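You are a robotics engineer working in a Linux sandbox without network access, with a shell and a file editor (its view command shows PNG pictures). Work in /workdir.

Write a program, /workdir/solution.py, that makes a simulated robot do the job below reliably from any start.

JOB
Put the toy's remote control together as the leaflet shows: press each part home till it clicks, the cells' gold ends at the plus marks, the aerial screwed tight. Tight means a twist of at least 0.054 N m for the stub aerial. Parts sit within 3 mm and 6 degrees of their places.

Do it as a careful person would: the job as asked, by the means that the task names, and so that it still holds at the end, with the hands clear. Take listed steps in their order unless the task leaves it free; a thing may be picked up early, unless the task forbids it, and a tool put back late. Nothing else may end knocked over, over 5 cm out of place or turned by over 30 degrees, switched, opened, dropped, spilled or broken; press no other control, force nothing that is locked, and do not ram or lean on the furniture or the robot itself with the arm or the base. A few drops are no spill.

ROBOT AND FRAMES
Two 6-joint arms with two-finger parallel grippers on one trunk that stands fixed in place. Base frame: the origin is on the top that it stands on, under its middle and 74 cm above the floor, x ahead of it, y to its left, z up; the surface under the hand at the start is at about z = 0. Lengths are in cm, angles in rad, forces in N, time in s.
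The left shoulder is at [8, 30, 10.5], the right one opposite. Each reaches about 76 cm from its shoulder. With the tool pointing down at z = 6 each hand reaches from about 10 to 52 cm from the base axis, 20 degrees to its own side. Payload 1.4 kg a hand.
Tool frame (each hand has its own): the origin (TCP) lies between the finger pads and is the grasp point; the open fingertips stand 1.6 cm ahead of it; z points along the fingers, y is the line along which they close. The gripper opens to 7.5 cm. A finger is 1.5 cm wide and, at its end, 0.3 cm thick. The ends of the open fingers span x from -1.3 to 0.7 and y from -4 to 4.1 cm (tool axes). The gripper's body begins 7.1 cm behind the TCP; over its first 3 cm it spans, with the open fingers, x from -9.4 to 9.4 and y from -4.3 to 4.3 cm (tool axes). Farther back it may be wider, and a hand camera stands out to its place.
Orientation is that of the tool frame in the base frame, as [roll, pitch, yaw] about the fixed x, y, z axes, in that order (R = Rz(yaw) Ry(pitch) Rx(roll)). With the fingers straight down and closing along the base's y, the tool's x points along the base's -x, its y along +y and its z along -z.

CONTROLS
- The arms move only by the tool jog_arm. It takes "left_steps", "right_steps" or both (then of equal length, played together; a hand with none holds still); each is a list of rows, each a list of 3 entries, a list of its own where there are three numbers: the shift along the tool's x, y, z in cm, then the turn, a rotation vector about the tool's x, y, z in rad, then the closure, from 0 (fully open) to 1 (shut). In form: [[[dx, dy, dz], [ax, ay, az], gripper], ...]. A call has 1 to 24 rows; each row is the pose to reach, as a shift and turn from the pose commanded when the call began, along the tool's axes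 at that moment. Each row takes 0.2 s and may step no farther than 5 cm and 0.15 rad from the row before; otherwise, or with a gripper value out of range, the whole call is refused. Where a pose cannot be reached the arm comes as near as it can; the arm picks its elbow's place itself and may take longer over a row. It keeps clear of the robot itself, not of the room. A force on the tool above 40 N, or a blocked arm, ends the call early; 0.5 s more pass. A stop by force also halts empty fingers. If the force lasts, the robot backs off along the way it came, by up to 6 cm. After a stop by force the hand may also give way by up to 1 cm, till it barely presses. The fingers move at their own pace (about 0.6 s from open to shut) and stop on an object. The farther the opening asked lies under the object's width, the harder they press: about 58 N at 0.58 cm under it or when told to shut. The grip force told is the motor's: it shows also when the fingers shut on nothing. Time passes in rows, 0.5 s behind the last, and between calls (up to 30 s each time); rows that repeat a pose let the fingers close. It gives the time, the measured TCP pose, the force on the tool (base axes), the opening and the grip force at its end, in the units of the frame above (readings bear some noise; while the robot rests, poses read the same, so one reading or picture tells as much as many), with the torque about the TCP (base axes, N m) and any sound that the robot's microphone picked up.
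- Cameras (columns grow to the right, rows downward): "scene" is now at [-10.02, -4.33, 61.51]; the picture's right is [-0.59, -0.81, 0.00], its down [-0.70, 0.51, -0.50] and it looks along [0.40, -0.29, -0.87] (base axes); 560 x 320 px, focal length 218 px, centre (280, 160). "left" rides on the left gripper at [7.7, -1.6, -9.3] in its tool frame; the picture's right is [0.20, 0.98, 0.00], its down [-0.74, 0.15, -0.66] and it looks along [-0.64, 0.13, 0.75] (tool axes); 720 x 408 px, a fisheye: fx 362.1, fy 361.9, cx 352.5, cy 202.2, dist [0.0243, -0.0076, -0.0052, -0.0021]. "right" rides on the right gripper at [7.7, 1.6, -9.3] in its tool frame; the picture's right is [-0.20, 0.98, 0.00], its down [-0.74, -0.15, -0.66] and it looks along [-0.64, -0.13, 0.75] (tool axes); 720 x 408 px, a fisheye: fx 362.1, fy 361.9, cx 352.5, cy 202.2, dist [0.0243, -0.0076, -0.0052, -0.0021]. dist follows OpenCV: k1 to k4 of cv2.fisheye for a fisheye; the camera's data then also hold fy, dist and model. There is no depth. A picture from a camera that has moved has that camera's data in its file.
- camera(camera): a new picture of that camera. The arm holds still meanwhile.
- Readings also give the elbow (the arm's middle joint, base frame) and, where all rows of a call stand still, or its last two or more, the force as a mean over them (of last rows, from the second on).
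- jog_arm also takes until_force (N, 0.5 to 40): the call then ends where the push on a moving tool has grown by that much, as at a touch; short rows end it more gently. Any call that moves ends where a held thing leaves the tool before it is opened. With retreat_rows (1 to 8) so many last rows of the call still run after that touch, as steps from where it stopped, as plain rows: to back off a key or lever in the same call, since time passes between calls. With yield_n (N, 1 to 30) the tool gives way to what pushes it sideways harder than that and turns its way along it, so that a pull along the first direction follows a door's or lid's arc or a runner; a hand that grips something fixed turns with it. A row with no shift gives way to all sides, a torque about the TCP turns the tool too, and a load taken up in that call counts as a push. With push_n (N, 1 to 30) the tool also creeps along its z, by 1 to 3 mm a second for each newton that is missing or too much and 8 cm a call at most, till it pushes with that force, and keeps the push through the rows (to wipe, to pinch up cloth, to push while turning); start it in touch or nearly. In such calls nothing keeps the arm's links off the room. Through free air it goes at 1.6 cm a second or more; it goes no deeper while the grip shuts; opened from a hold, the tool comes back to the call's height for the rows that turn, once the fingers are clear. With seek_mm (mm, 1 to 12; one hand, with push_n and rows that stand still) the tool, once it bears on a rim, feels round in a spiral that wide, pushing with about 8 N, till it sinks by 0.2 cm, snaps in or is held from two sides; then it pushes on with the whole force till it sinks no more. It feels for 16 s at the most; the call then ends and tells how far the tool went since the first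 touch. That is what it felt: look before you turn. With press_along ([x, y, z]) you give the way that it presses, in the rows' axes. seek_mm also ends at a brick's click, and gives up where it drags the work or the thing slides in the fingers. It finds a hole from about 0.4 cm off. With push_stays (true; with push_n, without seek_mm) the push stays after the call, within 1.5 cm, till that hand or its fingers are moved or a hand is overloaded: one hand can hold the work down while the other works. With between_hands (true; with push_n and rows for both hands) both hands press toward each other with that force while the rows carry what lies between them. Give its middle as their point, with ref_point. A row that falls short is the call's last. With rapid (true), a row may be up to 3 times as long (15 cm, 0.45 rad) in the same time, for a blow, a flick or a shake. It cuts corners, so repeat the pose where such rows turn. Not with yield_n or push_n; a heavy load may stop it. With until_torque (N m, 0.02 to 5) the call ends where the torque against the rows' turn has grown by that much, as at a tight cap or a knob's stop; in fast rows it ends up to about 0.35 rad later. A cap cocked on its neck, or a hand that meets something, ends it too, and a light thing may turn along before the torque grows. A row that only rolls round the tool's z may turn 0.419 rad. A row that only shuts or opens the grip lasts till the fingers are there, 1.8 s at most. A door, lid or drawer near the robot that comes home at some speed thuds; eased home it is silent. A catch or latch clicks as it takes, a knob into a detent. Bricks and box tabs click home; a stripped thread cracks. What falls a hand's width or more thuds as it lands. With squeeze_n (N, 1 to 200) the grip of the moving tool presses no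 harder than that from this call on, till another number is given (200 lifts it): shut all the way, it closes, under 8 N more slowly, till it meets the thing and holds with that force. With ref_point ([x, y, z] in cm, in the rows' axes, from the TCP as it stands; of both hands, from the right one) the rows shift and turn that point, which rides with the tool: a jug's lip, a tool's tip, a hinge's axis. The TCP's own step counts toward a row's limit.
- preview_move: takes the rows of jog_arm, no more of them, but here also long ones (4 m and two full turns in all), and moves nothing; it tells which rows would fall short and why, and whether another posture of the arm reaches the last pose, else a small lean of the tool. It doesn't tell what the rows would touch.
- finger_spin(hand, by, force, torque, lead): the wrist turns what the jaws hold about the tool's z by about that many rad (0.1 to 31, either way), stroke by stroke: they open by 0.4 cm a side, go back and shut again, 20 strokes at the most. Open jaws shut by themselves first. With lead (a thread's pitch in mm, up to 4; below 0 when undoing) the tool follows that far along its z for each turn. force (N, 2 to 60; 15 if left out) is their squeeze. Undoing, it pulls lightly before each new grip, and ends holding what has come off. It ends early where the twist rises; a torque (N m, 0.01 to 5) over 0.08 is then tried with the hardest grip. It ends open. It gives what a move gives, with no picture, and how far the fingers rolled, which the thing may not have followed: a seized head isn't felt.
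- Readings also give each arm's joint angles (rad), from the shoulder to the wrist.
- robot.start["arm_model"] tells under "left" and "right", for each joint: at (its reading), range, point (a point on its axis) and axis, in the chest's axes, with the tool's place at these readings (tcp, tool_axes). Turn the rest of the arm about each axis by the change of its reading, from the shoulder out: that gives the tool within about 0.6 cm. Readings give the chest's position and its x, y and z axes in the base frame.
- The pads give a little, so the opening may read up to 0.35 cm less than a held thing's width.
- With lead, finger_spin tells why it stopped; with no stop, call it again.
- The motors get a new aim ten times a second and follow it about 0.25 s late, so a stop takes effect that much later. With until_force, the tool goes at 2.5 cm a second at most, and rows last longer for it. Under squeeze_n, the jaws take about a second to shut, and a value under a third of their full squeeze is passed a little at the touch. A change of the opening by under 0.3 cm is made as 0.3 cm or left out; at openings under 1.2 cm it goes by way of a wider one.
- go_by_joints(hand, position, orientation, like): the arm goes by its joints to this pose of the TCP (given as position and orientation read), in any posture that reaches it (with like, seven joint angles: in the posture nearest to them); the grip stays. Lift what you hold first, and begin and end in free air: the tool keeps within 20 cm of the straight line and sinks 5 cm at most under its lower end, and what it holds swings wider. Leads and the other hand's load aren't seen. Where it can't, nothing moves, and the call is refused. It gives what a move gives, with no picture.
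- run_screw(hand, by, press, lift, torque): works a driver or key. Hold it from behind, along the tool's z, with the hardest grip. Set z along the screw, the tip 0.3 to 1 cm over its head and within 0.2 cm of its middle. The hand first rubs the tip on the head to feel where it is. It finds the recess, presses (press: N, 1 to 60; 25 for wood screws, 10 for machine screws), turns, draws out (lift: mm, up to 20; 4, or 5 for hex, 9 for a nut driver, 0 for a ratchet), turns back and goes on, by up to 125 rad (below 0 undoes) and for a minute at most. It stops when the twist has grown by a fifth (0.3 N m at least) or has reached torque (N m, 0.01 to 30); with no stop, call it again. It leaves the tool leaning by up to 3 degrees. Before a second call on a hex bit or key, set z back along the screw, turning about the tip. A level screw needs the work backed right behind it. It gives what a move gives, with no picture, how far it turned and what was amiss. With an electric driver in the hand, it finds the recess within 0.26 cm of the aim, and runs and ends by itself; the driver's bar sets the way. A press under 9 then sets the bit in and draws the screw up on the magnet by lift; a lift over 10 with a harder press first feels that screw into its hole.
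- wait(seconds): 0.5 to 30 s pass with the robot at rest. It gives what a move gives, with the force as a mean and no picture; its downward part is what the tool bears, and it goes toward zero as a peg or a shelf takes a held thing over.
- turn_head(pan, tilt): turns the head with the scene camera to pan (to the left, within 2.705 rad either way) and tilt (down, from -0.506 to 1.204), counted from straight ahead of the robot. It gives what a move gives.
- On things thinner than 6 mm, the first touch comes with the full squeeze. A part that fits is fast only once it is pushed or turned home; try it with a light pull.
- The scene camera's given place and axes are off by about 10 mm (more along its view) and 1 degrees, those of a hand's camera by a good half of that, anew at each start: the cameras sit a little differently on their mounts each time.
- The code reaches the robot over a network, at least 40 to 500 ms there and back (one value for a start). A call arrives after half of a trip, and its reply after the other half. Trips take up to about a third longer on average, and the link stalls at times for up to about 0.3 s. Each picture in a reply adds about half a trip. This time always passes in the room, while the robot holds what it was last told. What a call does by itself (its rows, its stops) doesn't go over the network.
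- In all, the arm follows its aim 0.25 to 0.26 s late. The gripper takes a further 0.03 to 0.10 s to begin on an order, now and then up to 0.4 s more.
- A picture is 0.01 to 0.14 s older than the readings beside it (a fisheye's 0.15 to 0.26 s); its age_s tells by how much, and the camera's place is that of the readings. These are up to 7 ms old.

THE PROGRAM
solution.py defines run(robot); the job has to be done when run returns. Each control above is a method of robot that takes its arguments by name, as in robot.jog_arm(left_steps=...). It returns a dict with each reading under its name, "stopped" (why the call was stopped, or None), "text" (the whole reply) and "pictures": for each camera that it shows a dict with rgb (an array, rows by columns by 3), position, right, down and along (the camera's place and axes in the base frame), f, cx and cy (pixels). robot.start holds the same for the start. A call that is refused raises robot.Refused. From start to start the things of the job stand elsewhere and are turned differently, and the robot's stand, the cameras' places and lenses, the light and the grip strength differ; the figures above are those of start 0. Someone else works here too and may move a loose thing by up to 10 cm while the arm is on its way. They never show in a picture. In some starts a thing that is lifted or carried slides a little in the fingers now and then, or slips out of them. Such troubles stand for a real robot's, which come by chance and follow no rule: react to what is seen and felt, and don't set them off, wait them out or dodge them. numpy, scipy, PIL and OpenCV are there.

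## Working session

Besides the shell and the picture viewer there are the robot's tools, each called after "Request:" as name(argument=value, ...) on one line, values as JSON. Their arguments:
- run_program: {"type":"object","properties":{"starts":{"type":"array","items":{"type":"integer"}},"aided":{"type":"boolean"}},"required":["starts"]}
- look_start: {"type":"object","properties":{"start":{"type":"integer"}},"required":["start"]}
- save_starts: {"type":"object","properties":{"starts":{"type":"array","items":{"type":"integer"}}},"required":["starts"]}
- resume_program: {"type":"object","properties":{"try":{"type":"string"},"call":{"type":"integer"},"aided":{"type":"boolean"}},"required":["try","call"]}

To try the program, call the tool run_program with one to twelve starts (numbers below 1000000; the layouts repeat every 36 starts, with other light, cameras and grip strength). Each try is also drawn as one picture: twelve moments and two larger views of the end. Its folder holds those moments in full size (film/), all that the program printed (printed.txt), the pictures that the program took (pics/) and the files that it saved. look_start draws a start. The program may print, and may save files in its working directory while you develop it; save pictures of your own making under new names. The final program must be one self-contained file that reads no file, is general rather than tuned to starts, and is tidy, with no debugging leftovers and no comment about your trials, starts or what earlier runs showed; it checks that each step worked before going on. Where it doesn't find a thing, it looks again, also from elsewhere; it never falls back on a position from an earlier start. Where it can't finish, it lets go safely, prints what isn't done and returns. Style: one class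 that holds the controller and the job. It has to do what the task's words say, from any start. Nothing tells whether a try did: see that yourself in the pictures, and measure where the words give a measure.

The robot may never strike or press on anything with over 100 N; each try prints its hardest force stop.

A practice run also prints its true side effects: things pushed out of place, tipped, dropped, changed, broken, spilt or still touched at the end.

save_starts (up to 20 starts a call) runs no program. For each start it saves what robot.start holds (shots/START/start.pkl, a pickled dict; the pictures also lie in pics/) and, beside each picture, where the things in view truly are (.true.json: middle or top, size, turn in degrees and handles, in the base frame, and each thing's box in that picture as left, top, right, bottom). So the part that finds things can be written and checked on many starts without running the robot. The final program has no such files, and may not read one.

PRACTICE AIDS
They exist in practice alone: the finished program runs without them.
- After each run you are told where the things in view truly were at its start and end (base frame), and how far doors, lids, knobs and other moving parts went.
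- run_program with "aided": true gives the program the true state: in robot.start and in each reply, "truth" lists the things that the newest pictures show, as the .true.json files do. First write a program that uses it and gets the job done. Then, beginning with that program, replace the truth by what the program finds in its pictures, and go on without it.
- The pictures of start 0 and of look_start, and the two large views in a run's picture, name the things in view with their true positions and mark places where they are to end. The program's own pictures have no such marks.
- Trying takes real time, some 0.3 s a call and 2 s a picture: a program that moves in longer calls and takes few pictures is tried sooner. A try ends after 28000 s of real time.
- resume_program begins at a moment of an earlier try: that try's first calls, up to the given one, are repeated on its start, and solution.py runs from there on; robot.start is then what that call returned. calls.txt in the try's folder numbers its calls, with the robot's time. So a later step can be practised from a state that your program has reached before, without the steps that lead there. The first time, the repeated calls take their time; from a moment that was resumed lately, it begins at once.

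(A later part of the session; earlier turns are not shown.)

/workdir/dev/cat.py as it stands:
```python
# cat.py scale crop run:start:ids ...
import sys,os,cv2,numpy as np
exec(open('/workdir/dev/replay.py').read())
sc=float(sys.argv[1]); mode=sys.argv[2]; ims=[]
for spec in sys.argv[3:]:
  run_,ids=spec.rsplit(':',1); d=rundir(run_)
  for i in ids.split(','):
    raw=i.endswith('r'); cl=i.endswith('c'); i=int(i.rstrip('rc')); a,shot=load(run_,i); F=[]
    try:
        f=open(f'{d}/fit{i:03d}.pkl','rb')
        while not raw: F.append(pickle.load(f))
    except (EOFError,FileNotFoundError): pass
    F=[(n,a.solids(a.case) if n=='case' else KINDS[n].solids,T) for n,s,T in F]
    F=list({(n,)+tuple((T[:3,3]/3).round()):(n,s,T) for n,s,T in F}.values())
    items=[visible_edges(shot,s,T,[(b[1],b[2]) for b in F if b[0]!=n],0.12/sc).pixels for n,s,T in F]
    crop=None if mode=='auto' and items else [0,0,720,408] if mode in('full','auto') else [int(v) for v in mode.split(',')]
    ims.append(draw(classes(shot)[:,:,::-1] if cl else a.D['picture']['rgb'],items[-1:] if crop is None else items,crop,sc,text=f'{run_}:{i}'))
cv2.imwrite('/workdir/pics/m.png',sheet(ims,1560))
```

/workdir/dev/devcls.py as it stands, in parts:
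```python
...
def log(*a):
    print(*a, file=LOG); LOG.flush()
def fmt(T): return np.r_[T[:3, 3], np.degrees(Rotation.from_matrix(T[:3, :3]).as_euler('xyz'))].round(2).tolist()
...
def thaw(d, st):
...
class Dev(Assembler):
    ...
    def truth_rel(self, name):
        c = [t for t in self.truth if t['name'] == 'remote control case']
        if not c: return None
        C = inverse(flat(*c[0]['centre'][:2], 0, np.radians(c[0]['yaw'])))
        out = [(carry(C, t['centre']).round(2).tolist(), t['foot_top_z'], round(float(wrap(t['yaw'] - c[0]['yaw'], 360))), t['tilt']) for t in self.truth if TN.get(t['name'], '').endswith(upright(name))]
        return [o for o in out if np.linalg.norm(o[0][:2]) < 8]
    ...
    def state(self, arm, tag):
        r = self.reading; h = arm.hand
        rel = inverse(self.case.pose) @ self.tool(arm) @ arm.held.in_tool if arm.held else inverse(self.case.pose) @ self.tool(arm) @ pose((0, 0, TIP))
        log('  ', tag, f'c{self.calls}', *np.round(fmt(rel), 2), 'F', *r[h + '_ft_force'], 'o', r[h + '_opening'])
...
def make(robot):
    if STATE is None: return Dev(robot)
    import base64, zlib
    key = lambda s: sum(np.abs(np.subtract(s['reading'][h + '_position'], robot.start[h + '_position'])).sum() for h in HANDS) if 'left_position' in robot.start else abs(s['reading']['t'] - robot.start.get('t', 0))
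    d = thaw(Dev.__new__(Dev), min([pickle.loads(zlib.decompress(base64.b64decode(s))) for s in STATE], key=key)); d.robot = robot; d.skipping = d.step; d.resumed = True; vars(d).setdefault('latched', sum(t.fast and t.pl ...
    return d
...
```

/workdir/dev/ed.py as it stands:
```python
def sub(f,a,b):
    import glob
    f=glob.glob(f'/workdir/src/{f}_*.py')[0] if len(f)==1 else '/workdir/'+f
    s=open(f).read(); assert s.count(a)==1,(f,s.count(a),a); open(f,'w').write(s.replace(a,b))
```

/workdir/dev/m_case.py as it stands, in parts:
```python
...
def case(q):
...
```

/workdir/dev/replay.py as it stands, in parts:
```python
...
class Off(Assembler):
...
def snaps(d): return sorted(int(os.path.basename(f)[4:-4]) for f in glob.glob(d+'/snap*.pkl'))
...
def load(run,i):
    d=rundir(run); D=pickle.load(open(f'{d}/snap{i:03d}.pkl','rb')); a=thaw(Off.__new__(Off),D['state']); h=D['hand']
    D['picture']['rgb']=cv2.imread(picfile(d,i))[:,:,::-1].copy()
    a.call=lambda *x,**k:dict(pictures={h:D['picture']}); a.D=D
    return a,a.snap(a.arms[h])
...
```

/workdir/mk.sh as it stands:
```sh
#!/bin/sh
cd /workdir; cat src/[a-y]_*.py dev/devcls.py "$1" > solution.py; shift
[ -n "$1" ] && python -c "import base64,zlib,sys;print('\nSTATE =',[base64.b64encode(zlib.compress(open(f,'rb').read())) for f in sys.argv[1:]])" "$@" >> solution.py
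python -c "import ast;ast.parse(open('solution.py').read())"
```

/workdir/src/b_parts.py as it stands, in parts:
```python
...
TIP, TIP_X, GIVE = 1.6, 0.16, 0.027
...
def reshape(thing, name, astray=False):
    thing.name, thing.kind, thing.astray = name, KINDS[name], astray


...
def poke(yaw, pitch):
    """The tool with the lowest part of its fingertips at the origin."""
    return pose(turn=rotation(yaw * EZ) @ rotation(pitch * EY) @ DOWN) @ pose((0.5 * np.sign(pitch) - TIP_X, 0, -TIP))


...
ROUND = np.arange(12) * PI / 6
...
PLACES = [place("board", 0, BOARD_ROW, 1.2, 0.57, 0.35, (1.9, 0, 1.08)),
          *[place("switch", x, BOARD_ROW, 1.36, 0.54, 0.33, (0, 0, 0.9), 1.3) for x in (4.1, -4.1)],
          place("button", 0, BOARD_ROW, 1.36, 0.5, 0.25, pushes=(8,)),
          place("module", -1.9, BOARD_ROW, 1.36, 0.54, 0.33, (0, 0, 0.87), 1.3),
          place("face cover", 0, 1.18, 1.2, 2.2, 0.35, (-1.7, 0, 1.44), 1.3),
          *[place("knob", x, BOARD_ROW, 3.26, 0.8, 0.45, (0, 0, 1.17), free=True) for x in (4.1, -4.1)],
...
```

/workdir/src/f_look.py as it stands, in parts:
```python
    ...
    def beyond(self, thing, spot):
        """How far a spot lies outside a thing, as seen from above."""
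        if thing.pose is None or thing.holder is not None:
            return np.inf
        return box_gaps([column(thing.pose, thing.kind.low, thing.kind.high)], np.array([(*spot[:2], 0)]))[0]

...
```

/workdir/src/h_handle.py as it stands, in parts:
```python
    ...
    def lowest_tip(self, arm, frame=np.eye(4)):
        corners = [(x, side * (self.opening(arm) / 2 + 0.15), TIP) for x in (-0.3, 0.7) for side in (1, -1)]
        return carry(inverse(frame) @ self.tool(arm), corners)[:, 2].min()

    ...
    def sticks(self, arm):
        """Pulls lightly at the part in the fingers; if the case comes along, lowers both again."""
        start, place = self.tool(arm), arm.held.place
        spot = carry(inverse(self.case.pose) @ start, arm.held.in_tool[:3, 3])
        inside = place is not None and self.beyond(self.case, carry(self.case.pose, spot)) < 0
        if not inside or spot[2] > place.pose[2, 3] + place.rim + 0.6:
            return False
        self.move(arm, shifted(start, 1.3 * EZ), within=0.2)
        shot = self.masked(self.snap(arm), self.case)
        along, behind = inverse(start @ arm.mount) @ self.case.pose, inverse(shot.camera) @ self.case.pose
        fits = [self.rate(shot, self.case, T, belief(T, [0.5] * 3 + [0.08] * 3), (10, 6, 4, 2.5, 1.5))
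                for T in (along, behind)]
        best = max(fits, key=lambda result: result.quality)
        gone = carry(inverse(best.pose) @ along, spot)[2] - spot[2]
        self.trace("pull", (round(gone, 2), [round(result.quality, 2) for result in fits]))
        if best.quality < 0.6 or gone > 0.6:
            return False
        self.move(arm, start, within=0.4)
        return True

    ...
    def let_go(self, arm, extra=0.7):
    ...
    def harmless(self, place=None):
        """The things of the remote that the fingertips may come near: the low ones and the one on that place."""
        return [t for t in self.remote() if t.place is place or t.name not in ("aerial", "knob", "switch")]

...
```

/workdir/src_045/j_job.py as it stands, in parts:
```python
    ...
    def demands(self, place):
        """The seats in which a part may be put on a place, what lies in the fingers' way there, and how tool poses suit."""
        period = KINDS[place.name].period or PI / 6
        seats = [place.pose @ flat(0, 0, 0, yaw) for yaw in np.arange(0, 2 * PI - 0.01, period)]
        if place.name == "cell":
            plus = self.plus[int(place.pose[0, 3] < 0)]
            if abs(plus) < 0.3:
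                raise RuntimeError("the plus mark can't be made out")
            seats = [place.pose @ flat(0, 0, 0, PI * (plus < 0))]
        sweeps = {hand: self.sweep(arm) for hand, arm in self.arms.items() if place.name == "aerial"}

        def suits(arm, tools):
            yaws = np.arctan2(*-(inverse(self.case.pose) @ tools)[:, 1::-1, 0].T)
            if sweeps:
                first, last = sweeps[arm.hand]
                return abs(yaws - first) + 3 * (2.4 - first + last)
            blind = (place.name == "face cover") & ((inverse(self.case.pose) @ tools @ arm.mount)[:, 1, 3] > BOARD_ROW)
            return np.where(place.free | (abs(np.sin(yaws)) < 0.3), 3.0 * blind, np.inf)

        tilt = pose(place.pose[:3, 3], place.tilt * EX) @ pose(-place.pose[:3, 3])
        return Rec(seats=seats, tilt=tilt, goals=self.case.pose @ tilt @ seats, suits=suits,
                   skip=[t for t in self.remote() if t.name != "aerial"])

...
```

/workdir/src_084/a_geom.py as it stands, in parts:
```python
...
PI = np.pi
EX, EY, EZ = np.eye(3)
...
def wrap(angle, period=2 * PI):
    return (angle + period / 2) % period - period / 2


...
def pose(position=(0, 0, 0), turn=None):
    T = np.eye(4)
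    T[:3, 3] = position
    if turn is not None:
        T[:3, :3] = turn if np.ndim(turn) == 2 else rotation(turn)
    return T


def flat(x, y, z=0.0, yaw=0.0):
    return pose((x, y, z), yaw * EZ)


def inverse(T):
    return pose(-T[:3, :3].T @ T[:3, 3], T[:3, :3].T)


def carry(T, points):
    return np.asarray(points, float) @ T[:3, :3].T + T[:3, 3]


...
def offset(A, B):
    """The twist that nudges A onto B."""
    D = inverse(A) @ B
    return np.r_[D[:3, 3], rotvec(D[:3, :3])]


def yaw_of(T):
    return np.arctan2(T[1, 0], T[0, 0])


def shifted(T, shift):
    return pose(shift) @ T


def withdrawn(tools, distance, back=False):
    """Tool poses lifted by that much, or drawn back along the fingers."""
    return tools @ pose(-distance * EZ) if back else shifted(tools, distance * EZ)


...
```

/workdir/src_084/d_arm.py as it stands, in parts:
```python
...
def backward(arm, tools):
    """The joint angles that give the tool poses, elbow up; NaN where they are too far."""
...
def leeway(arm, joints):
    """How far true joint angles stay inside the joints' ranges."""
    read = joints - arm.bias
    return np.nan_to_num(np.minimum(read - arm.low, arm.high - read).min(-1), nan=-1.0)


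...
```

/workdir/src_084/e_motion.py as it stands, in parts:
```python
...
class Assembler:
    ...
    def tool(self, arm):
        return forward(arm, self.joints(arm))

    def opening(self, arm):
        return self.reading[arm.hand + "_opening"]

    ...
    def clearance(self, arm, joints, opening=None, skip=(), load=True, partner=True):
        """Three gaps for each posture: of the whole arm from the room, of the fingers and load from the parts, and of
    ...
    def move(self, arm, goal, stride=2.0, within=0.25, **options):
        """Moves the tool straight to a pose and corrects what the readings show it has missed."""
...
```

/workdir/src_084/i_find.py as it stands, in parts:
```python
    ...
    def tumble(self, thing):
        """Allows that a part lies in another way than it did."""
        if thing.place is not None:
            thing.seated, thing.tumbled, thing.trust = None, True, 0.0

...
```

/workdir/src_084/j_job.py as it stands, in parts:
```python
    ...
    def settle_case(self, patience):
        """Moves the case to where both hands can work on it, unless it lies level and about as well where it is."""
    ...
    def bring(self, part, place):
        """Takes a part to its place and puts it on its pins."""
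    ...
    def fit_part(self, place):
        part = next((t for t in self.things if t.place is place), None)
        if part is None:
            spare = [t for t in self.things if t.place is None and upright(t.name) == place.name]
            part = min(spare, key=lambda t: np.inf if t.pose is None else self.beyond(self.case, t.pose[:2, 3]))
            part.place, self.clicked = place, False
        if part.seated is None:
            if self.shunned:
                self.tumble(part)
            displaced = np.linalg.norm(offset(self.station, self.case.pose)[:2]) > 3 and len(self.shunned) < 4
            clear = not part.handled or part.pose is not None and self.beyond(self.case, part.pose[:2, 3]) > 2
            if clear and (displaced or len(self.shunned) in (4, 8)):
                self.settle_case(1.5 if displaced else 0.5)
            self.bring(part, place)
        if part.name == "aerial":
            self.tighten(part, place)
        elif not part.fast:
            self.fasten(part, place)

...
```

```bash
cd /workdir && awk '/^STEP 14/{f=1} f' runs/089_start264/log.txt | cut -c1-150 | grep -v "^ held\|  at " | awk 'NR<130' | grep -v "miss c\|press c"
```

```text
STEP 14 cell CHECKPOINT 743
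 loc 745 l cell q0.91 s0.77 n120 [8.7, 11.68, 0.34, 0.09, -0.18, 145.15] e0.5 0.2s
   plan c745 ('cell', 'left', (0.17792805602315107), (0.0), None)
 loc 748 l cell q0.93 s0.80 n145 [8.75, 11.87, 0.33, -0.11, -0.04, 145.12] e0.3 0.2s
 loc 751 l cell q0.89 s0.76 n152 [8.62, 11.94, 0.51, -0.03, -0.55, 145.2] e0.3 0.1s
   touch c753 5.91 -19.44 0.43 179.33 -0.5 -62.08 F 0.6 -0.4 3.1 o 2.89
   floor c753 0.524233566772017
   grip c758 1.25 57.0 [0.4, 0.4, -1.2]
   hold c758 [-0.12, 0.03, 0.01] [-0.0, 0.3, -0.1]
 loc 761 l case q0.81 s0.63 n968 [23.24, -3.5, 0.12, -0.18, -0.63, -158.68] e0.7 0.4s
 loc 763 l case q0.76 s0.64 n964 [23.33, -3.44, 0.12, -0.03, -0.62, -158.59] e0.6 0.2s
 loc 765 l case q0.77 s0.65 n969 [23.32, -3.37, 0.08, -0.15, -0.72, -158.44] e0.5 0.2s
 loc 767 l case q0.75 s0.68 n985 [23.23, -3.46, 0.08, -0.14, -0.68, -158.67] e0.7 0.2s
   touch c770 2.71 -1.88 1.69 0.06 0.58 0.14 F 0.3 0.8 4.6 o 1.25
 loc 771 l case q0.70 s0.67 n920 [23.21, -3.48, 0.08, -0.12, -0.65, -158.38] e0.6 0.4s
   TAP c771 2.73 -1.87 1.72 0.02 0.33 -0.09 F 0.3 0.8 4.6 o 1.25
      truth [([2.8, -1.89, 1.8], [0.9, 2.7], 0, 5)]
 loc 775 l case None 2.5s
   TROUBLE c775 the case is not where it was
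 loc 779 r case None 0.6s
 loc 781 r case None 0.6s
 loc 784 l case None 2.3s
 loc 787 r case None 0.5s
 loc 789 r case None 0.5s
 loc 791 r rest q0.95 s0.77 n181 [26.74, 15.59, 0.15, 0.54, -0.64, 78.64] e0.2 0.2s
 loc 793 l rest None 0.1s
 loc 795 l rest None 0.1s
 loc 797 r rest q0.98 s0.79 n238 [26.83, 15.6, 0.0, 0.45, -0.49, 78.56] e0.1 0.2s
 loc 799 l rest q0.68 s0.38 n150 [26.59, 16.01, 0.21, -0.16, -0.49, 79.01] e0.5 0.2s
 loc 801 r battery cover q0.97 s0.92 n268 [28.59, -32.72, -0.32, 0.14, 0.19, 57.82] e0.4 0.2s
 loc 811 r rest q0.98 s0.77 n221 [26.63, 15.77, -0.07, 0.35, -0.35, 78.79] e0.3 0.2s
 loc 813 r battery cover q0.76 s0.76 n68 [28.88, -31.86, -0.49, 0.86, -0.16, 56.62] e0.5 0.2s
 loc 815 l rest q0.60 s0.70 n98 [26.12, 15.35, 0.36, -1.64, -0.42, 80.07] e0.8 0.2s
 loc 821 r rest q0.98 s0.83 n253 [26.71, 15.67, 0.08, 0.63, -0.4, 78.42] e0.2 0.2s
 loc 829 r rest q0.93 s0.82 n71 [26.56, 15.74, 0.06, 0.12, -0.61, 78.49] e0.4 0.1s
 loc 832 l rest q0.67 s0.43 n279 [26.62, 15.52, -0.02, 0.56, 0.23, 78.4] e0.3 0.2s
 loc 834 r battery cover q0.97 s0.90 n196 [28.67, -32.64, -0.2, 0.16, 0.31, 57.8] e0.3 0.1s
 loc 838 l rest q0.98 s0.82 n226 [26.79, 15.5, -0.05, 0.55, 0.23, 78.46] e0.1 0.2s
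 loc 842 l rest q0.72 s0.73 n163 [26.55, 15.64, -0.03, -1.79, 1.35, 76.74] e0.4 0.1s
 loc 844 r rest q0.97 s0.80 n225 [26.55, 15.49, 0.07, -0.15, -0.0, 78.8] e0.4 0.1s
 loc 852 r battery cover q0.97 s0.91 n285 [28.58, -32.69, -0.23, 0.67, 1.15, 57.5] e0.4 0.1s
 loc 854 l rest q0.97 s0.84 n212 [26.72, 15.35, -0.1, 0.52, 0.06, 78.2] e0.3 0.1s
 loc 856 r battery cover q0.86 s0.86 n190 [28.56, -32.68, -0.54, 0.79, 0.69, 58.07] e0.4 0.1s
 loc 858 l rest q0.86 s0.74 n207 [26.34, 15.5, 0.18, 0.16, 0.17, 78.36] e0.6 0.1s
 loc 860 r battery cover None 0.1s
 loc 862 r rest q0.97 s0.73 n243 [26.88, 15.47, -0.13, 0.34, 0.08, 78.33] e0.1 0.1s
 loc 864 l rest q0.98 s0.80 n278 [26.78, 15.65, -0.15, -0.06, 0.22, 78.4] e0.1 0.1s
 loc 866 r battery cover q0.96 s0.88 n207 [28.6, -32.53, -0.37, 0.32, 0.9, 57.55] e0.2 0.1s
   !! c869 None ['heard: pop, thud']
 loc 877 l rest q0.89 s0.75 n234 [26.05, 15.51, 0.15, -1.44, -0.48, 79.3] e0.9 0.1s
 loc 881 r rest q0.96 s0.75 n148 [26.44, 15.2, 0.17, 0.87, -1.57, 78.75] e0.6 0.1s
 loc 886 r battery cover q0.96 s0.87 n179 [28.54, -32.52, -0.19, 0.82, 0.5, 57.36] e0.2 0.2s
 loc 891 r battery cover q0.97 s0.89 n226 [28.55, -32.44, -0.2, 0.33, 0.6, 57.39] e0.1 0.1s
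 loc 899 r battery cover q0.95 s0.87 n139 [28.61, -32.46, -0.23, 0.76, 0.28, 57.66] e0.2 0.1s
 loc 901 r battery cover q0.98 s0.91 n312 [28.65, -32.26, 0.19, -1.05, -0.13, 57.43] e0.1 0.1s
 loc 903 l rest q0.98 s0.81 n354 [26.79, 15.59, -0.05, 0.43, -0.13, 78.51] e0.1 0.1s
 loc 903 l case q0.63 s0.54 n1078 [47.41, 14.84, 0.03, 0.45, -0.44, -175.19] e0.2 1.3s
 loc 905 l case q0.78 s0.63 n725 [47.15, 14.44, -0.12, -0.14, -0.35, -175.7] e0.4 0.5s
   TROUBLE c905 no hand gets there
 loc 909 l case q0.79 s0.64 n779 [47.11, 14.5, -0.11, 0.23, -1.36, -175.77] e0.4 0.2s
   TROUBLE c909 no hand gets there
 loc 913 l case q0.76 s0.67 n734 [47.09, 14.44, -0.07, 0.15, -1.21, -175.9] e0.5 0.2s
   TROUBLE c913 no hand gets there
 loc 916 l case q0.75 s0.66 n731 [47.09, 14.42, -0.15, 0.1, -1.18, -175.92] e0.5 0.2s
   TROUBLE c916 no hand gets there
 loc 920 l case q0.81 s0.65 n811 [47.21, 14.49, -0.0, 0.24, -0.88, -175.87] e0.3 0.2s
   TROUBLE c920 no hand gets there
 loc 924 l case q0.77 s0.67 n762 [47.21, 14.53, -0.02, 0.24, -0.98, -175.82] e0.3 0.3s
 loc 927 l case q0.78 s0.63 n721 [47.2, 14.56, 0.07, -0.17, -0.06, -175.56] e0.3 0.3s
 loc 930 l case q0.73 s0.68 n706 [47.26, 14.55, 0.06, -0.11, -0.07, -175.63] e0.3 0.3s
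   tips c930 [-0.03, -0.1, -1.36] [0.3, -0.7, -0.1]
   touch c931 2.6 -1.9 2.38 -179.6 1.05 11.7 F 0.7 -0.9 2.6 o 0.72
   !! c932 None ['heard: snap']
DONE cell calls 191 cpu 79 t 1549 [([2.74, -1.95, 1.9], [0.9, 2.9], 1, 17)]
   ALSO [([0.0, 1.2, 2.0], [1.2, 2.9], 0, 1)] [([-4.11, 1.16, 4.1], [3.5, 4.7], 178, 1), ([4.12, 1.15, 3.9], [3.3, 4.5], 60, 1)] [([0.0, 3.4], 0)]
   AGAIN 7 8 c934
   TROUBLE c934 no hand gets there
 loc 938 l case q0.70 s0.56 n1048 [47.26, 14.64, 0.02, 0.23, -0.82, -175.7] e0.2 0.5s
 loc 941 l case q0.74 s0.52 n1097 [47.26, 14.5, 0.12, -0.05, 0.06, -175.7] e0.3 0.3s
 loc 944 l case q0.66 s0.60 n886 [47.24, 14.5, 0.07, 0.01, 0.04, -175.59] e0.3 0.6s
   tips c944 [-0.02, -0.09, -1.15] [0.0, -0.2, 0.1]
   touch c945 2.72 -1.91 1.89 -179.81 0.5 11.36 F 2.0 -0.8 3.6 o 0.65
   TROUBLE c954 no hand gets there
 loc 958 l case q0.72 s0.55 n1074 [47.29, 14.64, 0.02, 0.18, -0.74, -175.6] e0.2 0.6s
 loc 961 l case None 3.5s
   TROUBLE c961 the case is not where it was
 loc 965 l case q0.69 s0.57 n1075 [47.28, 14.66, 0.01, 0.13, -0.97, -175.64] e0.2 0.6s
   TROUBLE c965 no hand gets there
 loc 968 l case q0.70 s0.56 n1058 [47.25, 14.6, -0.04, 0.22, -1.01, -175.73] e0.3 0.6s
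 loc 971 l case q0.73 s0.52 n1089 [47.25, 14.52, 0.12, -0.04, 0.19, -175.6] e0.3 0.3s
 loc 974 l case q0.68 s0.58 n902 [47.24, 14.5, 0.07, 0.08, 0.13, -175.6] e0.3 0.6s
   tips c974 [0.05, -0.06, -1.25] [-0.2, -0.3, -0.3]
   touch c975 2.6 -1.87 1.89 -179.91 0.71 11.74 F 1.9 -0.9 3.0 o 0.61
   TROUBLE c983 no hand gets there
 loc 987 l case q0.70 s0.55 n1085 [47.28, 14.67, 0.01, 0.35, -0.79, -175.72] e0.2 0.6s
 loc 990 l case None 3.2s
   TROUBLE c990 the case is not where it was
 loc 994 l case q0.72 s0.57 n1083 [47.24, 14.68, 0.06, 0.25, -0.74, -175.61] e0.2 0.5s
STEP 15 cell CHECKPOINT 994
 loc 996 l case q0.69 s0.57 n1071 [47.22, 14.7, -0.02, 0.22, -0.79, -175.73] e0.3 0.5s
   station c996 ((8.29643590752729), (0.0), ([20., -2.]), (2.6179938779914944))
   TROUBLE c996 no hand can take the case
 loc 999 l case q0.66 s0.57 n1070 [47.19, 14.49, 0.01, 0.13, -0.74, -175.96] e0.4 0.5s
 loc 1001 l case q0.70 s0.56 n1108 [47.22, 14.5, 0.01, 0.24, -0.67, -175.93] e0.3 0.5s
   station c1001 ((9.244687233465886), (5.623903331416367e-15), ([20., -6.]), (-2.617993877991495))
   TROUBLE c1001 no hand can take the case
 loc 1005 l case q0.69 s0.56 n1060 [47.22, 14.53, -0.02, 0.24, -0.64, -175.96] e0.3 0.5s
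 loc 1007 l case q0.68 s0.56 n1092 [47.19, 14.51, -0.02, 0.09, -0.76, -175.86] e0.4 0.5s
```

```bash
cd /workdir && export OMP_NUM_THREADS=1 && cat > /tmp/t3.py <<'E'
exec(open('/workdir/dev/replay.py').read())
for run,i in (('89:265',818),('89:265',825),('89:264',909)):
    a,shot=load(run,i)
    place=PLACES[9]
    yaws = np.add.outer((0, PI), (0, 0.2, -0.2,0.4,-0.4)).ravel()
    ways = np.array([(yaw, pitch) for yaw in yaws for pitch in (0, 0.15, -0.15, 0.35, -0.35)])
    tools = a.case.pose@np.array([flat(*place.spot) @ poke(*way) for way in ways])
    print(run,i,fmt(a.case.pose),[ (t.name,fmt(t.pose)[:3]) for t in a.things if t.seated is None and t.pose is not None])
    for arm in a.arms.values():
        stack=np.stack([withdrawn(tools,d) for d in (0,1.5,4.5)]); J=backward(arm,stack); sl=leeway(arm,J).min(0)
        room,near,fen=[g.reshape(3,-1).min(0) for g in a.clearance(arm,J.reshape(-1,6),place.gap,a.harmless(place),load=False,partner=False)]
        for k in range(len(ways)):
            if sl[k]>-0.05 and near[k]>-0.5 and room[k]>-1: print(arm.hand,ways[k].round(2),'slack',sl[k].round(2),'room',room[k].round(2),'near',near[k].round(2),'fen',fen[k].round(1))
E
python /tmp/t3.py; awk '/^STEP 4/{f=1} /^STEP 5/{f=0} f' runs/089_start265/log.txt | cut -c1-150; python dev/cat.py 0.72 full 89:264:767,771,775,779,784,793
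```

```text
89:265 818 [28.7, 12.74, 0.5, 0.6, 0.44, -37.71] [('case', [28.7, 12.74, 0.5]), ('rest', [32.68, 42.26, 0.09]), ('battery cover', [9.7, 14.92, 0.39]), ('cell', [15.9, 48.72, 0.38])]
left [0. 0.] slack 0.26 room -0.86 near 0.22 fen 13.1
left [0.   0.15] slack 0.08 room -0.86 near 0.22 fen 11.0
left [ 0.   -0.15] slack 0.43 room -0.69 near 0.22 fen 14.4
left [ 0.   -0.35] slack 0.67 room -0.17 near 0.37 fen 13.8
left [ 0.2  -0.35] slack 0.66 room -0.29 near 0.16 fen 14.7
left [-0.2  0. ] slack 0.26 room -0.16 near 0.86 fen 12.8
left [-0.2   0.15] slack 0.08 room -0.06 near 0.91 fen 10.7
left [-0.2  -0.15] slack 0.43 room -0.23 near 0.85 fen 14.1
left [-0.2  -0.35] slack 0.67 room 0.29 near 0.86 fen 13.5
left [ 0.4  -0.35] slack 0.64 room -0.05 near 0.38 fen 16.1
left [-0.4  0. ] slack 0.26 room 0.41 near 1.08 fen 13.1
left [-0.4   0.15] slack 0.09 room 0.13 near 1.06 fen 11.1
left [-0.4  -0.15] slack 0.42 room 0.34 near 1.14 fen 14.4
left [-0.4  -0.35] slack 0.65 room 0.6 near 1.04 fen 13.9
right [-0.2   0.15] slack 0.02 room -0.06 near 0.91 fen 18.2
right [-0.2   0.35] slack 0.11 room -0.61 near 0.85 fen 19.0
right [ 0.4  -0.35] slack 0.02 room -0.05 near 0.38 fen 18.1
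right [-0.4  0. ] slack -0.02 room 0.41 near 1.08 fen 17.6
right [-0.4   0.15] slack 0.12 room 0.13 near 1.06 fen 19.1
right [-0.4   0.35] slack 0.2 room 0.07 near 1.14 fen 20.6
right [3.34 0.35] slack -0.04 room 1.84 near 1.15 fen 13.2
right [ 2.94 -0.35] slack -0.01 room 0.42 near 1.13 fen 17.8
right [3.54 0.15] slack 0.04 room 3.0 near 0.98 fen 14.8
right [3.54 0.35] slack 0.15 room 2.83 near 1.11 fen 12.8
right [ 2.74 -0.35] slack 0.11 room 0.44 near 1.08 fen 19.0
89:265 825 [28.36, 12.87, 0.14, -0.31, 0.42, -37.66] [('case', [28.36, 12.87, 0.14]), ('rest', [32.68, 42.26, 0.09]), ('battery cover', [9.7, 14.92, 0.39]), ('cell', [15.9, 48.72, 0.38])]
left [0. 0.] slack 0.28 room -0.86 near 0.24 fen 13.1
left [0.   0.15] slack 0.1 room -0.86 near 0.24 fen 11.1
left [ 0.   -0.15] slack 0.45 room -0.69 near 0.24 fen 14.3
left [ 0.   -0.35] slack 0.69 room -0.17 near 0.37 fen 13.5
left [ 0.2  -0.35] slack 0.68 room -0.29 near 0.16 fen 14.4
left [-0.2  0. ] slack 0.28 room -0.16 near 0.88 fen 12.9
left [-0.2   0.15] slack 0.1 room -0.06 near 0.92 fen 10.9
left [-0.2  -0.15] slack 0.45 room -0.23 near 0.86 fen 14.0
left [-0.2  -0.35] slack 0.68 room 0.29 near 0.86 fen 13.2
left [ 0.4  -0.35] slack 0.65 room -0.05 near 0.38 fen 15.8
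left [-0.4  0. ] slack 0.28 room 0.41 near 1.08 fen 13.2
left [-0.4   0.15] slack 0.12 room 0.13 near 1.06 fen 11.3
left [-0.4  -0.15] slack 0.44 room 0.34 near 1.14 fen 14.3
left [-0.4  -0.35] slack 0.66 room 0.6 near 1.04 fen 13.6
right [-0.2   0.15] slack 0.01 room -0.06 near 0.92 fen 18.0
right [-0.2   0.35] slack 0.1 room -0.61 near 0.86 fen 18.9
right [ 0.4  -0.35] slack -0.0 room -0.05 near 0.38 fen 17.9
right [-0.4  0. ] slack -0.04 room 0.41 near 1.08 fen 17.4
right [-0.4   0.15] slack 0.1 room 0.13 near 1.06 fen 19.0
right [-0.4   0.35] slack 0.19 room 0.07 near 1.14 fen 20.5
right [ 2.94 -0.35] slack -0.03 room 0.42 near 1.13 fen 17.6
right [3.54 0.15] slack 0.02 room 3.0 near 0.98 fen 14.5
right [3.54 0.35] slack 0.13 room 2.83 near 1.11 fen 12.6
right [ 2.74 -0.35] slack 0.09 room 0.44 near 1.08 fen 18.8
89:264 909 [47.15, 14.44, -0.12, -0.14, -0.35, -175.7] [('case', [47.15, 14.44, -0.12]), ('rest', [26.79, 15.59, -0.05]), ('battery cover', [28.65, -32.26, 0.19]), ('cell', [27.52, 25.71, 0.79])]
left [3.14 0.  ] slack 0.05 room -0.47 near 1.11 fen 12.7
left [ 3.14 -0.15] slack 0.28 room -0.63 near 1.12 fen 16.9
left [ 3.14 -0.35] slack 0.58 room -0.85 near 1.07 fen 21.8
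left [3.34 0.  ] slack 0.06 room 0.51 near 1.08 fen 14.6
left [ 3.34 -0.15] slack 0.27 room -0.14 near 1.15 fen 18.3
left [ 2.94 -0.35] slack 0.61 room -0.51 near 1.13 fen 20.8
left [3.54 0.  ] slack 0.09 room 1.0 near 1.09 fen 16.8
left [ 3.54 -0.15] slack 0.25 room 0.33 near 1.21 fen 19.9
STEP 4 settle_case CHECKPOINT 80
 loc 82 l case q0.79 s0.76 n1333 [32.06, 17.92, 0.13, -0.89, 0.25, -52.19] e0.3 0.5s
   station c82 ((5.699999999999999), (1.7094202539252086), ([ 26., -12.]), (3.141592653589793))
   plan c82 ('case', 'left', (3.5999999999999996), (3.418840507850417), None)
 loc 86 l case q0.86 s0.79 n1227 [32.06, 17.95, 0.15, -0.5, 0.59, -52.2] e0.3 0.3s
 loc 89 l case q0.84 s0.73 n1405 [32.12, 18.0, 0.18, -0.33, 0.42, -52.06] e0.3 0.3s
   touch c94 0.01 0.04 -0.0 179.71 0.08 -179.97 F 0.8 0.0 4.1 o 7.51
   floor c94 -0.0074983502725549656
   grip c99 6.09 52.8 [0.0, -0.9, -0.1]
   hold c99 [-0.13, -0.03, -0.11] [0.4, -0.1, 0.1]
   touch c104 2.2 -6.97 0.13 0.19 -0.71 22.02 F 0.2 -1.3 2.3 o 6.09
 loc 108 l case q0.83 s0.76 n1296 [27.9, 11.94, 0.21, -0.67, 0.51, -30.18] e0.2 0.3s
DONE settle_case calls 28 cpu 4 t 251 
```

View /workdir/pics/m.png

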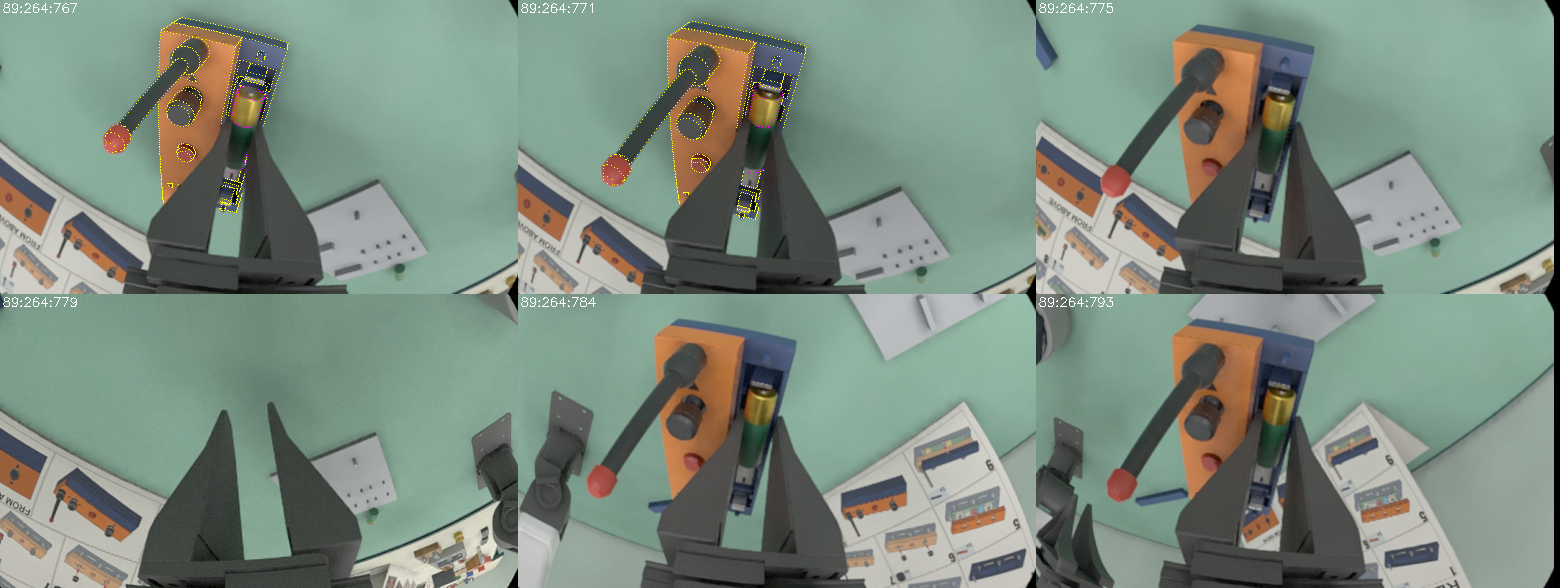

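```bash
cd /workdir && export OMP_NUM_THREADS=1 && cat > /tmp/t4.py <<'E'
exec(open('/workdir/dev/replay.py').read())
import re
rows=[]
for d in sorted(glob.glob('/workdir/runs/08[0249]_start*')):
    L=open(d+'/log.txt').read().split('\n'); S=snaps(d)
    for k,l in enumerate(L):
        if l.startswith('STEP') and ' cell ' in l:
            taps=[]
            for m in L[k+1:]:
                if m.startswith(('STEP','   tips')) or 'TROUBLE' in m: break
                if m.startswith('   TAP'): taps.append([int(m.split()[1][1:]),None])
                if m.startswith('      truth') and taps: taps[-1][1]=m
            if not taps: continue
            c=taps[-1][0]; n=[s for s in S if s>c][0]
            a=thaw(Off.__new__(Off),pickle.load(open(f'{d}/snap{c:03d}.pkl','rb'))['state']); arm=a.busy
            b=thaw(Off.__new__(Off),pickle.load(open(f'{d}/snap{n:03d}.pkl','rb'))['state'])
            if arm.held is None: continue
            T=inverse(a.case.pose)@a.tool(arm); tips=carry(T,[(0.2,s*a.opening(arm)/2,TIP) for s in (1,-1)]); tips=tips[np.argsort(tips[:,1])]
            rows.append((a.lowest_tip(arm,a.case.pose),d[-12:],c,n-c,a.opening(arm),b.opening(b.arms[arm.hand]),tips[:,1].round(2),np.degrees(np.arctan2(T[1,2],-T[2,2])).round(1),np.degrees(np.arctan2(T[0,2],-T[2,2])).round(1),round(float(wrap(np.degrees(yaw_of(T)),180)),1)))
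rows.sort(key=lambda r:r[0]); print(len(rows))
print(np.percentile([r[0] for r in rows],[0,5,25,50,75,95,100]))
print(np.percentile([r[5]-r[4] for r in rows],[0,5,25,50,75,95,100]))
for r in rows:
    if 'start264' in r[1] or r[5]-r[4]<0.42 or r[0]<1.2: print(round(r[0],2),*r[1:])
E
python /tmp/t4.py
```

```text
87
[1.03 1.23 1.3  1.38 1.44 1.57 1.81]
[0.39 0.4  0.4  0.47 0.5  0.51 0.57]
1.03 089_start270 863 7 1.24 1.64 [-2.41 -1.19] 8.3 -24.3 4.9
1.12 082_start236 892 7 1.28 1.68 [-2.43 -1.17] 8.8 3.8 -2.1
1.19 084_start248 949 7 1.26 1.68 [-2.45 -1.2 ] 8.8 -2.0 0.3
1.22 084_start249 867 7 1.24 1.64 [-2.54 -1.32] 8.3 14.2 -2.8
1.23 089_start267 1096 7 1.23 1.65 [-2.46 -1.24] 8.4 15.0 -2.8
1.24 084_start245 924 7 1.24 1.64 [-2.56 -1.33] 8.9 10.7 -2.0
1.24 084_start251 818 8 1.26 1.66 [-2.44 -1.2 ] 8.6 -0.3 -1.6
1.25 089_start267 1049 7 1.26 1.68 [-2.44 -1.19] 8.7 0.1 -1.0
1.25 080_start207 889 7 1.26 1.67 [-2.45 -1.2 ] 9.0 1.8 -1.4
1.26 089_start273 944 7 1.26 1.66 [-2.42 -1.17] 8.4 -0.9 -0.3
1.26 082_start235 855 4 1.25 1.65 [-2.39 -1.15] 8.8 -2.1 1.8
1.26 084_start240 880 8 1.25 1.65 [-2.48 -1.24] 8.7 -1.4 0.6
1.28 080_start208 965 4 1.27 1.67 [-2.38 -1.13] 9.0 -2.9 2.3
1.3 089_start274 1249 4 1.26 1.66 [-2.53 -1.29] 8.2 -3.5 1.2
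1.31 089_start264 771 4 1.25 1.82 [-2.4  -1.16] 8.7 -3.0 0.4
1.31 080_start204 789 4 1.25 1.66 [-2.5  -1.27] 8.8 0.5 -1.1
1.32 080_start211 777 4 1.26 1.66 [-2.31 -1.07] 9.1 1.4 0.6
1.33 080_start210 901 4 1.26 1.66 [-2.5  -1.25] 8.6 12.2 -1.5
1.34 082_start237 765 4 1.25 1.66 [-2.41 -1.18] 8.5 1.6 -1.4
1.35 084_start242 1036 4 1.26 1.68 [-2.5  -1.25] 8.6 -1.1 0.1
1.36 082_start234 776 4 1.26 1.68 [-2.4  -1.15] 8.9 1.8 -1.9
1.37 089_start274 1179 4 1.26 1.66 [-2.52 -1.27] 8.5 0.2 -0.9
1.38 089_start266 812 4 1.25 1.65 [-2.49 -1.26] 8.6 1.0 -1.7
1.39 082_start230 876 4 1.26 1.68 [-2.39 -1.14] 8.7 -2.6 0.6
1.4 080_start213 861 3 1.27 1.68 [-2.54 -1.29] 8.4 12.8 -1.2
1.41 089_start268 1395 4 1.25 1.65 [-2.4  -1.17] 8.8 -1.5 0.8
1.42 084_start240 958 4 1.25 1.65 [-2.52 -1.28] 9.1 -2.6 0.7
1.43 082_start236 943 4 1.26 1.68 [-2.44 -1.19] 8.7 -22.5 4.5
1.43 082_start235 780 4 1.23 1.63 [-2.42 -1.2 ] 8.6 -12.0 0.6
1.44 082_start230 799 4 1.26 1.65 [-2.41 -1.17] 8.5 1.5 -1.6
1.45 080_start215 1159 4 1.26 1.67 [-2.59 -1.35] 8.7 1.1 -0.8
1.45 089_start275 932 4 1.23 1.63 [-2.52 -1.31] 8.6 15.3 -1.9
1.47 080_start213 933 4 1.24 1.66 [-2.43 -1.2 ] 8.8 10.0 -1.5
1.49 089_start270 812 4 1.24 1.64 [-2.42 -1.2 ] 8.6 0.9 0.3
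1.51 084_start244 961 4 1.25 1.66 [-2.49 -1.26] 8.4 -3.8 1.9
1.56 089_start271 1082 4 1.24 1.63 [-2.49 -1.26] 8.6 7.4 -0.1
1.61 082_start232 769 4 1.24 1.66 [-2.47 -1.24] 8.6 0.2 -1.0
1.73 089_start272 847 4 1.22 1.62 [-2.54 -1.34] 8.6 -24.1 3.9
1.81 080_start214 843 4 1.21 1.61 [-2.51 -1.31] 8.8 0.4 -1.3
```

```bash
cd /workdir && export OMP_NUM_THREADS=1 && python dev/cat.py 3.2 260,90,420,260 89:264:771r,775r,793r; sed -n 768,776p runs/089_start264/calls.txt
```

```text
768 1193.7 s jog_arm
769 1195.6 s jog_arm
770 1197.4 s jog_arm
771 1197.6 s camera
772 1199.2 s jog_arm
773 1200.7 s jog_arm
774 1201.8 s jog_arm
775 1201.9 s camera
776 1206.3 s jog_arm
```

View /workdir/pics/m.png

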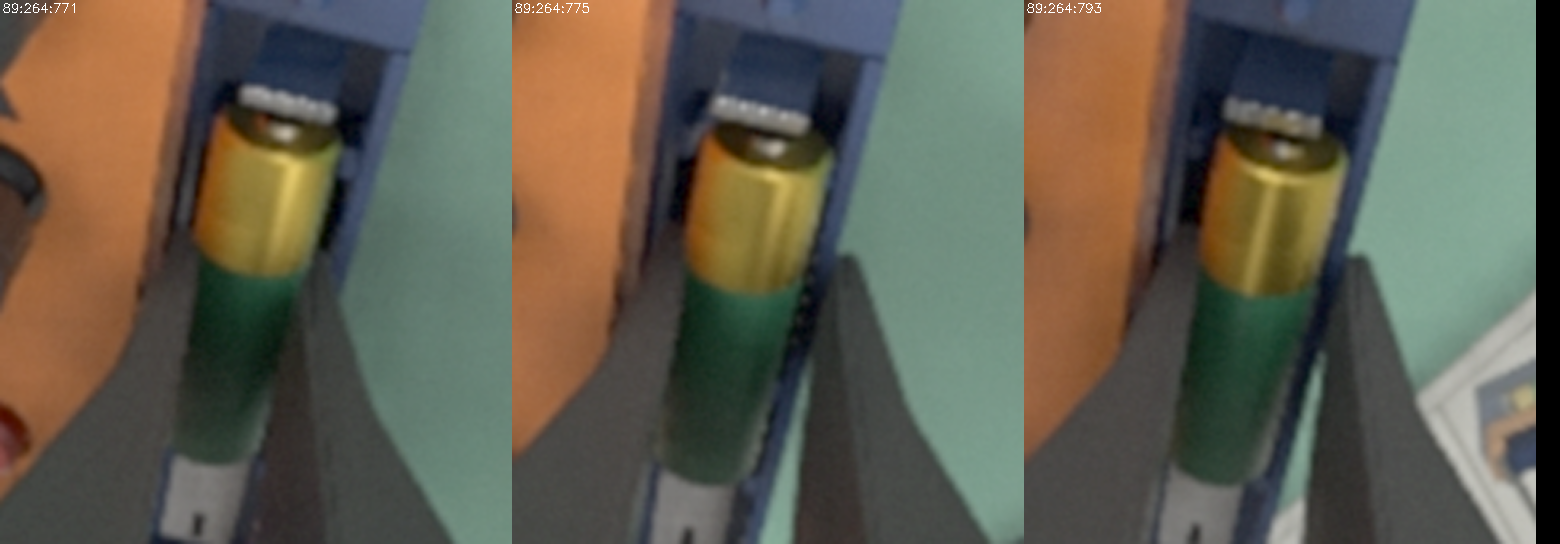

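```bash
cd /workdir && export OMP_NUM_THREADS=1 && grep "loc.* case\|^STEP\|sticks\|pull" runs/089_start275/log.txt | awk '/^STEP/{print; n=0; next} {n++; if(n==1||/sticks|pull/) print}' | cut -c1-130 | sed -n 8,60p; python - <<'E'
exec(open('dev/ed.py').read())
sub('h','''        """Pulls lightly at the part in the fingers; if the case comes along, lowers both again."""
        start, place = self.tool(arm), arm.held.place
        spot = carry(inverse(self.case.pose) @ start, arm.held.in_tool[:3, 3])
        inside = place is not None and self.beyond(self.case, carry(self.case.pose, spot)) < 0
        if not inside or spot[2] > place.pose[2, 3] + place.rim + 0.6:
            return False
        self.move(arm, shifted(start, 1.3 * EZ), within=0.2)
''','''        """Tells whether the part in the fingers is lodged in the case, by a light pull."""
        place, spot = arm.held.place, carry(inverse(self.case.pose) @ self.tool(arm), arm.held.in_tool[:3, 3])
        inside = place is not None and self.beyond(self.case, carry(self.case.pose, spot)) < 0
        return inside and spot[2] < place.pose[2, 3] + place.rim + 0.6 and self.lifts_case(arm, spot)

    def lifts_case(self, arm, spot, back=False):
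        """Lifts the hand a little; if that spot of the case comes along, lowers both again."""
        start = self.tool(arm)
        self.move(arm, withdrawn(start, 1.3, back), within=0.2)
''')
sub('h','''        ways = np.array([(yaw, pitch) for yaw in yaws for pitch in (0, 0.15, -0.15, 0.35, -0.35)])
''','''        if place.name == "cell":
            yaws = np.r_[yaws, -ROUND[1:6]]
        ways = np.array([(yaw, pitch) for yaw in yaws for pitch in (0, 0.15, -0.15, 0.35, -0.35)])
''')
sub('j','''        if part.seated is None:
            if self.shunned:
                self.tumble(part)
            displaced = np.linalg.norm(offset(self.station, self.case.pose)[:2]) > 3 and len(self.shunned) < 4
            clear = not part.handled or part.pose is not None and self.beyond(self.case, part.pose[:2, 3]) > 2
            if clear and (displaced or len(self.shunned) in (4, 8)):
                self.settle_case(1.5 if displaced else 0.5)
            self.bring(part, place)
''','''        loose, failures = part.seated is None, len(self.shunned)
        if loose and failures:
            self.tumble(part)
        displaced = loose and failures < 4 and np.linalg.norm(offset(self.station, self.case.pose)[:2]) > 3
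        in_way = loose and part.handled and (part.pose is None or self.beyond(self.case, part.pose[:2, 3]) < 2)
        if not in_way and (displaced or failures in (4, 8)):
            self.settle_case(1.5 if displaced else 0.5)
        if loose:
            self.bring(part, place)
''')
E
python -c "
import pickle
pickle.dump(pickle.load(open('runs/089_start264/snap771.pkl','rb'))['state'],open('/tmp/s264.pkl','wb'))"
cat > dev/x.py <<'E'
def run(robot):
    d = make(robot); arm = d.busy; part = arm.held; spot = PLACES[9].pose[:3, 3]
    d.reading = robot.start
    d.let_go(arm, 0.45); d.state(arm, 'open')
    def check(tag, **k):
        r = d.lifts_case(arm, spot, **k); log(tag, r, d.truth_rel('cell'), [(t['foot_top_z'], t['tilt']) for t in d.truth if 'case' in t['name']]); d.state(arm, tag); return r
    if not check('first'): return
    if not check('again'): return
    if not check('back', back=True): return
    for rock in (0.1, 0.2):
        tool = d.tool(arm); tips = pose(carry(tool, TIP * EZ))
        for way in (1, -1, 1, -1, 0):
            d.move(arm, shifted(tips @ pose(turn=way * rock * tool[:3, 1]) @ inverse(tips) @ tool, 0.3 * EZ), within=0.5)
        d.state(arm, 'rocked')
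        if not check('rock'): return
E
./mk.sh dev/x.py /tmp/s264.pkl
```

```text
 loc 103 r case q0.74 s0.76 n1311 [16.42, -7.12, 0.33, -0.12, -0.59, -171.09] e0.3 0.3s
STEP 5 board CHECKPOINT 132
 loc 156 r case q0.75 s0.65 n1010 [20.36, -6.2, 0.31, -0.28, 0.7, -29.42] e0.1 0.1s
STEP 6 switch CHECKPOINT 175
 loc 221 r case q0.89 s0.71 n1344 [20.18, -6.12, 0.23, -0.48, 0.56, -29.52] e0.4 0.1s
STEP 7 switch CHECKPOINT 240
 loc 279 r case q0.96 s0.68 n1153 [20.34, -6.37, 0.32, -0.07, 0.4, -29.85] e0.2 0.1s
STEP 8 button CHECKPOINT 298
 loc 309 r case q0.81 s0.79 n1753 [20.27, -6.39, 0.13, -0.31, 0.45, -29.79] e0.2 0.4s
STEP 9 module CHECKPOINT 349
 loc 368 r case q0.81 s0.75 n1575 [20.19, -6.25, 0.18, -0.34, 0.66, -29.97] e0.3 0.2s
STEP 10 face cover CHECKPOINT 404
 loc 422 r case q0.89 s0.51 n1055 [20.38, -6.32, 0.15, 0.36, 0.41, -29.91] e0.2 0.1s
STEP 11 knob CHECKPOINT 442
 loc 459 r case q0.84 s0.59 n937 [20.16, -6.06, 0.18, -0.59, 0.66, -30.64] e0.3 0.1s
STEP 12 knob CHECKPOINT 480
 loc 499 r case q0.88 s0.58 n1007 [20.1, -6.0, 0.13, -0.86, 0.51, -30.86] e0.4 0.1s
STEP 13 aerial CHECKPOINT 524
 loc 547 r case q0.79 s0.57 n1226 [20.32, -6.25, 0.18, -0.27, 0.2, -31.48] e0.3 0.2s
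   pull c592 ((0.24), [(0.82), (0.82)])
   sticks True [([6.99, 2.4, 8.0], [4.3, 11.7], -162, 17)]
STEP 14 cell CHECKPOINT 849
 loc 851 r case q0.79 s0.66 n1490 [24.74, -4.64, 0.32, -0.16, 1.89, -86.48] e0.4 0.3s
STEP 15 cell CHECKPOINT 901
 loc 923 l case q0.72 s0.54 n968 [24.84, -4.68, 0.63, -0.51, 2.58, -85.35] e0.4 0.3s
STEP 16 battery cover CHECKPOINT 949
 loc 970 r case q0.65 s0.62 n667 [24.77, -4.75, 0.34, 0.34, 1.41, -84.5] e0.3 0.3s
```

Request:
resume_program(try="089_start264", call=772, aided=true)

```text
start 264: the program ran to its end; ended at 1204 s after 6 calls; force stops 0; side effects: none; picture: runs/090_start264/film.png
truly, at the start (base frame, cm): remote control case middle [23.0, -2.8, 1.7], turned -150.0 degrees; horn button middle [38.4, -11.6, 0.9], turned 100.0 degrees; battery cell middle [8.7, 12.2, 0.7], turned 145.0 degrees; battery cell middle [27.4, 25.7, 1.0], turned 61.0 degrees; circuit board middle [30.3, 15.9, 2.0], turned -102.0 degrees; lever switch middle [11.9, -19.2, 1.0], turned 55.0 degrees; lever switch middle [29.4, -18.6, 1.0], turned 54.0 degrees; radio module middle [31.9, -12.9, 0.5], turned 41.0 degrees; face cover middle [24.4, -46.4, 0.7], turned 172.0 degrees; lever knob middle [38.5, -40.1, 0.6], turned 156.0 degrees; lever knob middle [16.0, -15.0, 0.6], turned 99.0 degrees; stub aerial middle [22.8, 10.5, 4.2], turned -102.0 degrees; battery cover middle [28.6, -32.3, 0.6], turned 57.0 degrees; parts rest middle [27.0, 15.6, 0.8], turned -102.0 degrees; remote control leaflet middle [54.8, -9.2, 13.3], turned -88.0 degrees; core pin holder middle [26.0, 66.5, 1.0], turned -90.0 degrees
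truly, at the end (base frame, cm): remote control case middle [23.9, -3.4, 1.7], turned -157.0 degrees; horn button middle [24.3, -4.5, 2.2], turned -11.0 degrees; battery cell middle [20.5, -2.7, 1.8], turned -158.0 degrees; battery cell middle [27.4, 25.7, 1.0], turned 61.0 degrees; lever switch middle [20.5, -6.1, 2.7], turned -158.0 degrees; face cover middle [24.3, -4.5, 1.9], turned -157.0 degrees; lever knob middle [20.5, -6.1, 3.9], turned -97.0 degrees; stub aerial middle [18.1, -7.2, 6.3], turned -66.0 degrees; battery cover middle [28.6, -32.3, 0.6], turned 57.0 degrees; parts rest middle [26.9, 15.6, 0.8], turned -102.0 degrees; remote control leaflet middle [54.8, -9.2, 13.3], turned -88.0 degrees
```

```bash
cd /workdir; cut -c1-170 runs/090_start264/log.txt
```

```text
   open c772 2.77 -1.88 1.02 -171.26 2.83 0.5 F -1.0 0.9 0.9 o 2.32
   pull c777 ((1.29), [(0.15), (0.76)])
first False [([2.86, -1.97, 1.8], [0.9, 2.7], -1, 5)] [([0.0, 3.4], 0)]
   first c777 2.8 -1.94 2.36 -171.09 2.71 0.55 F 0.2 -0.9 0.4 o 2.32
```

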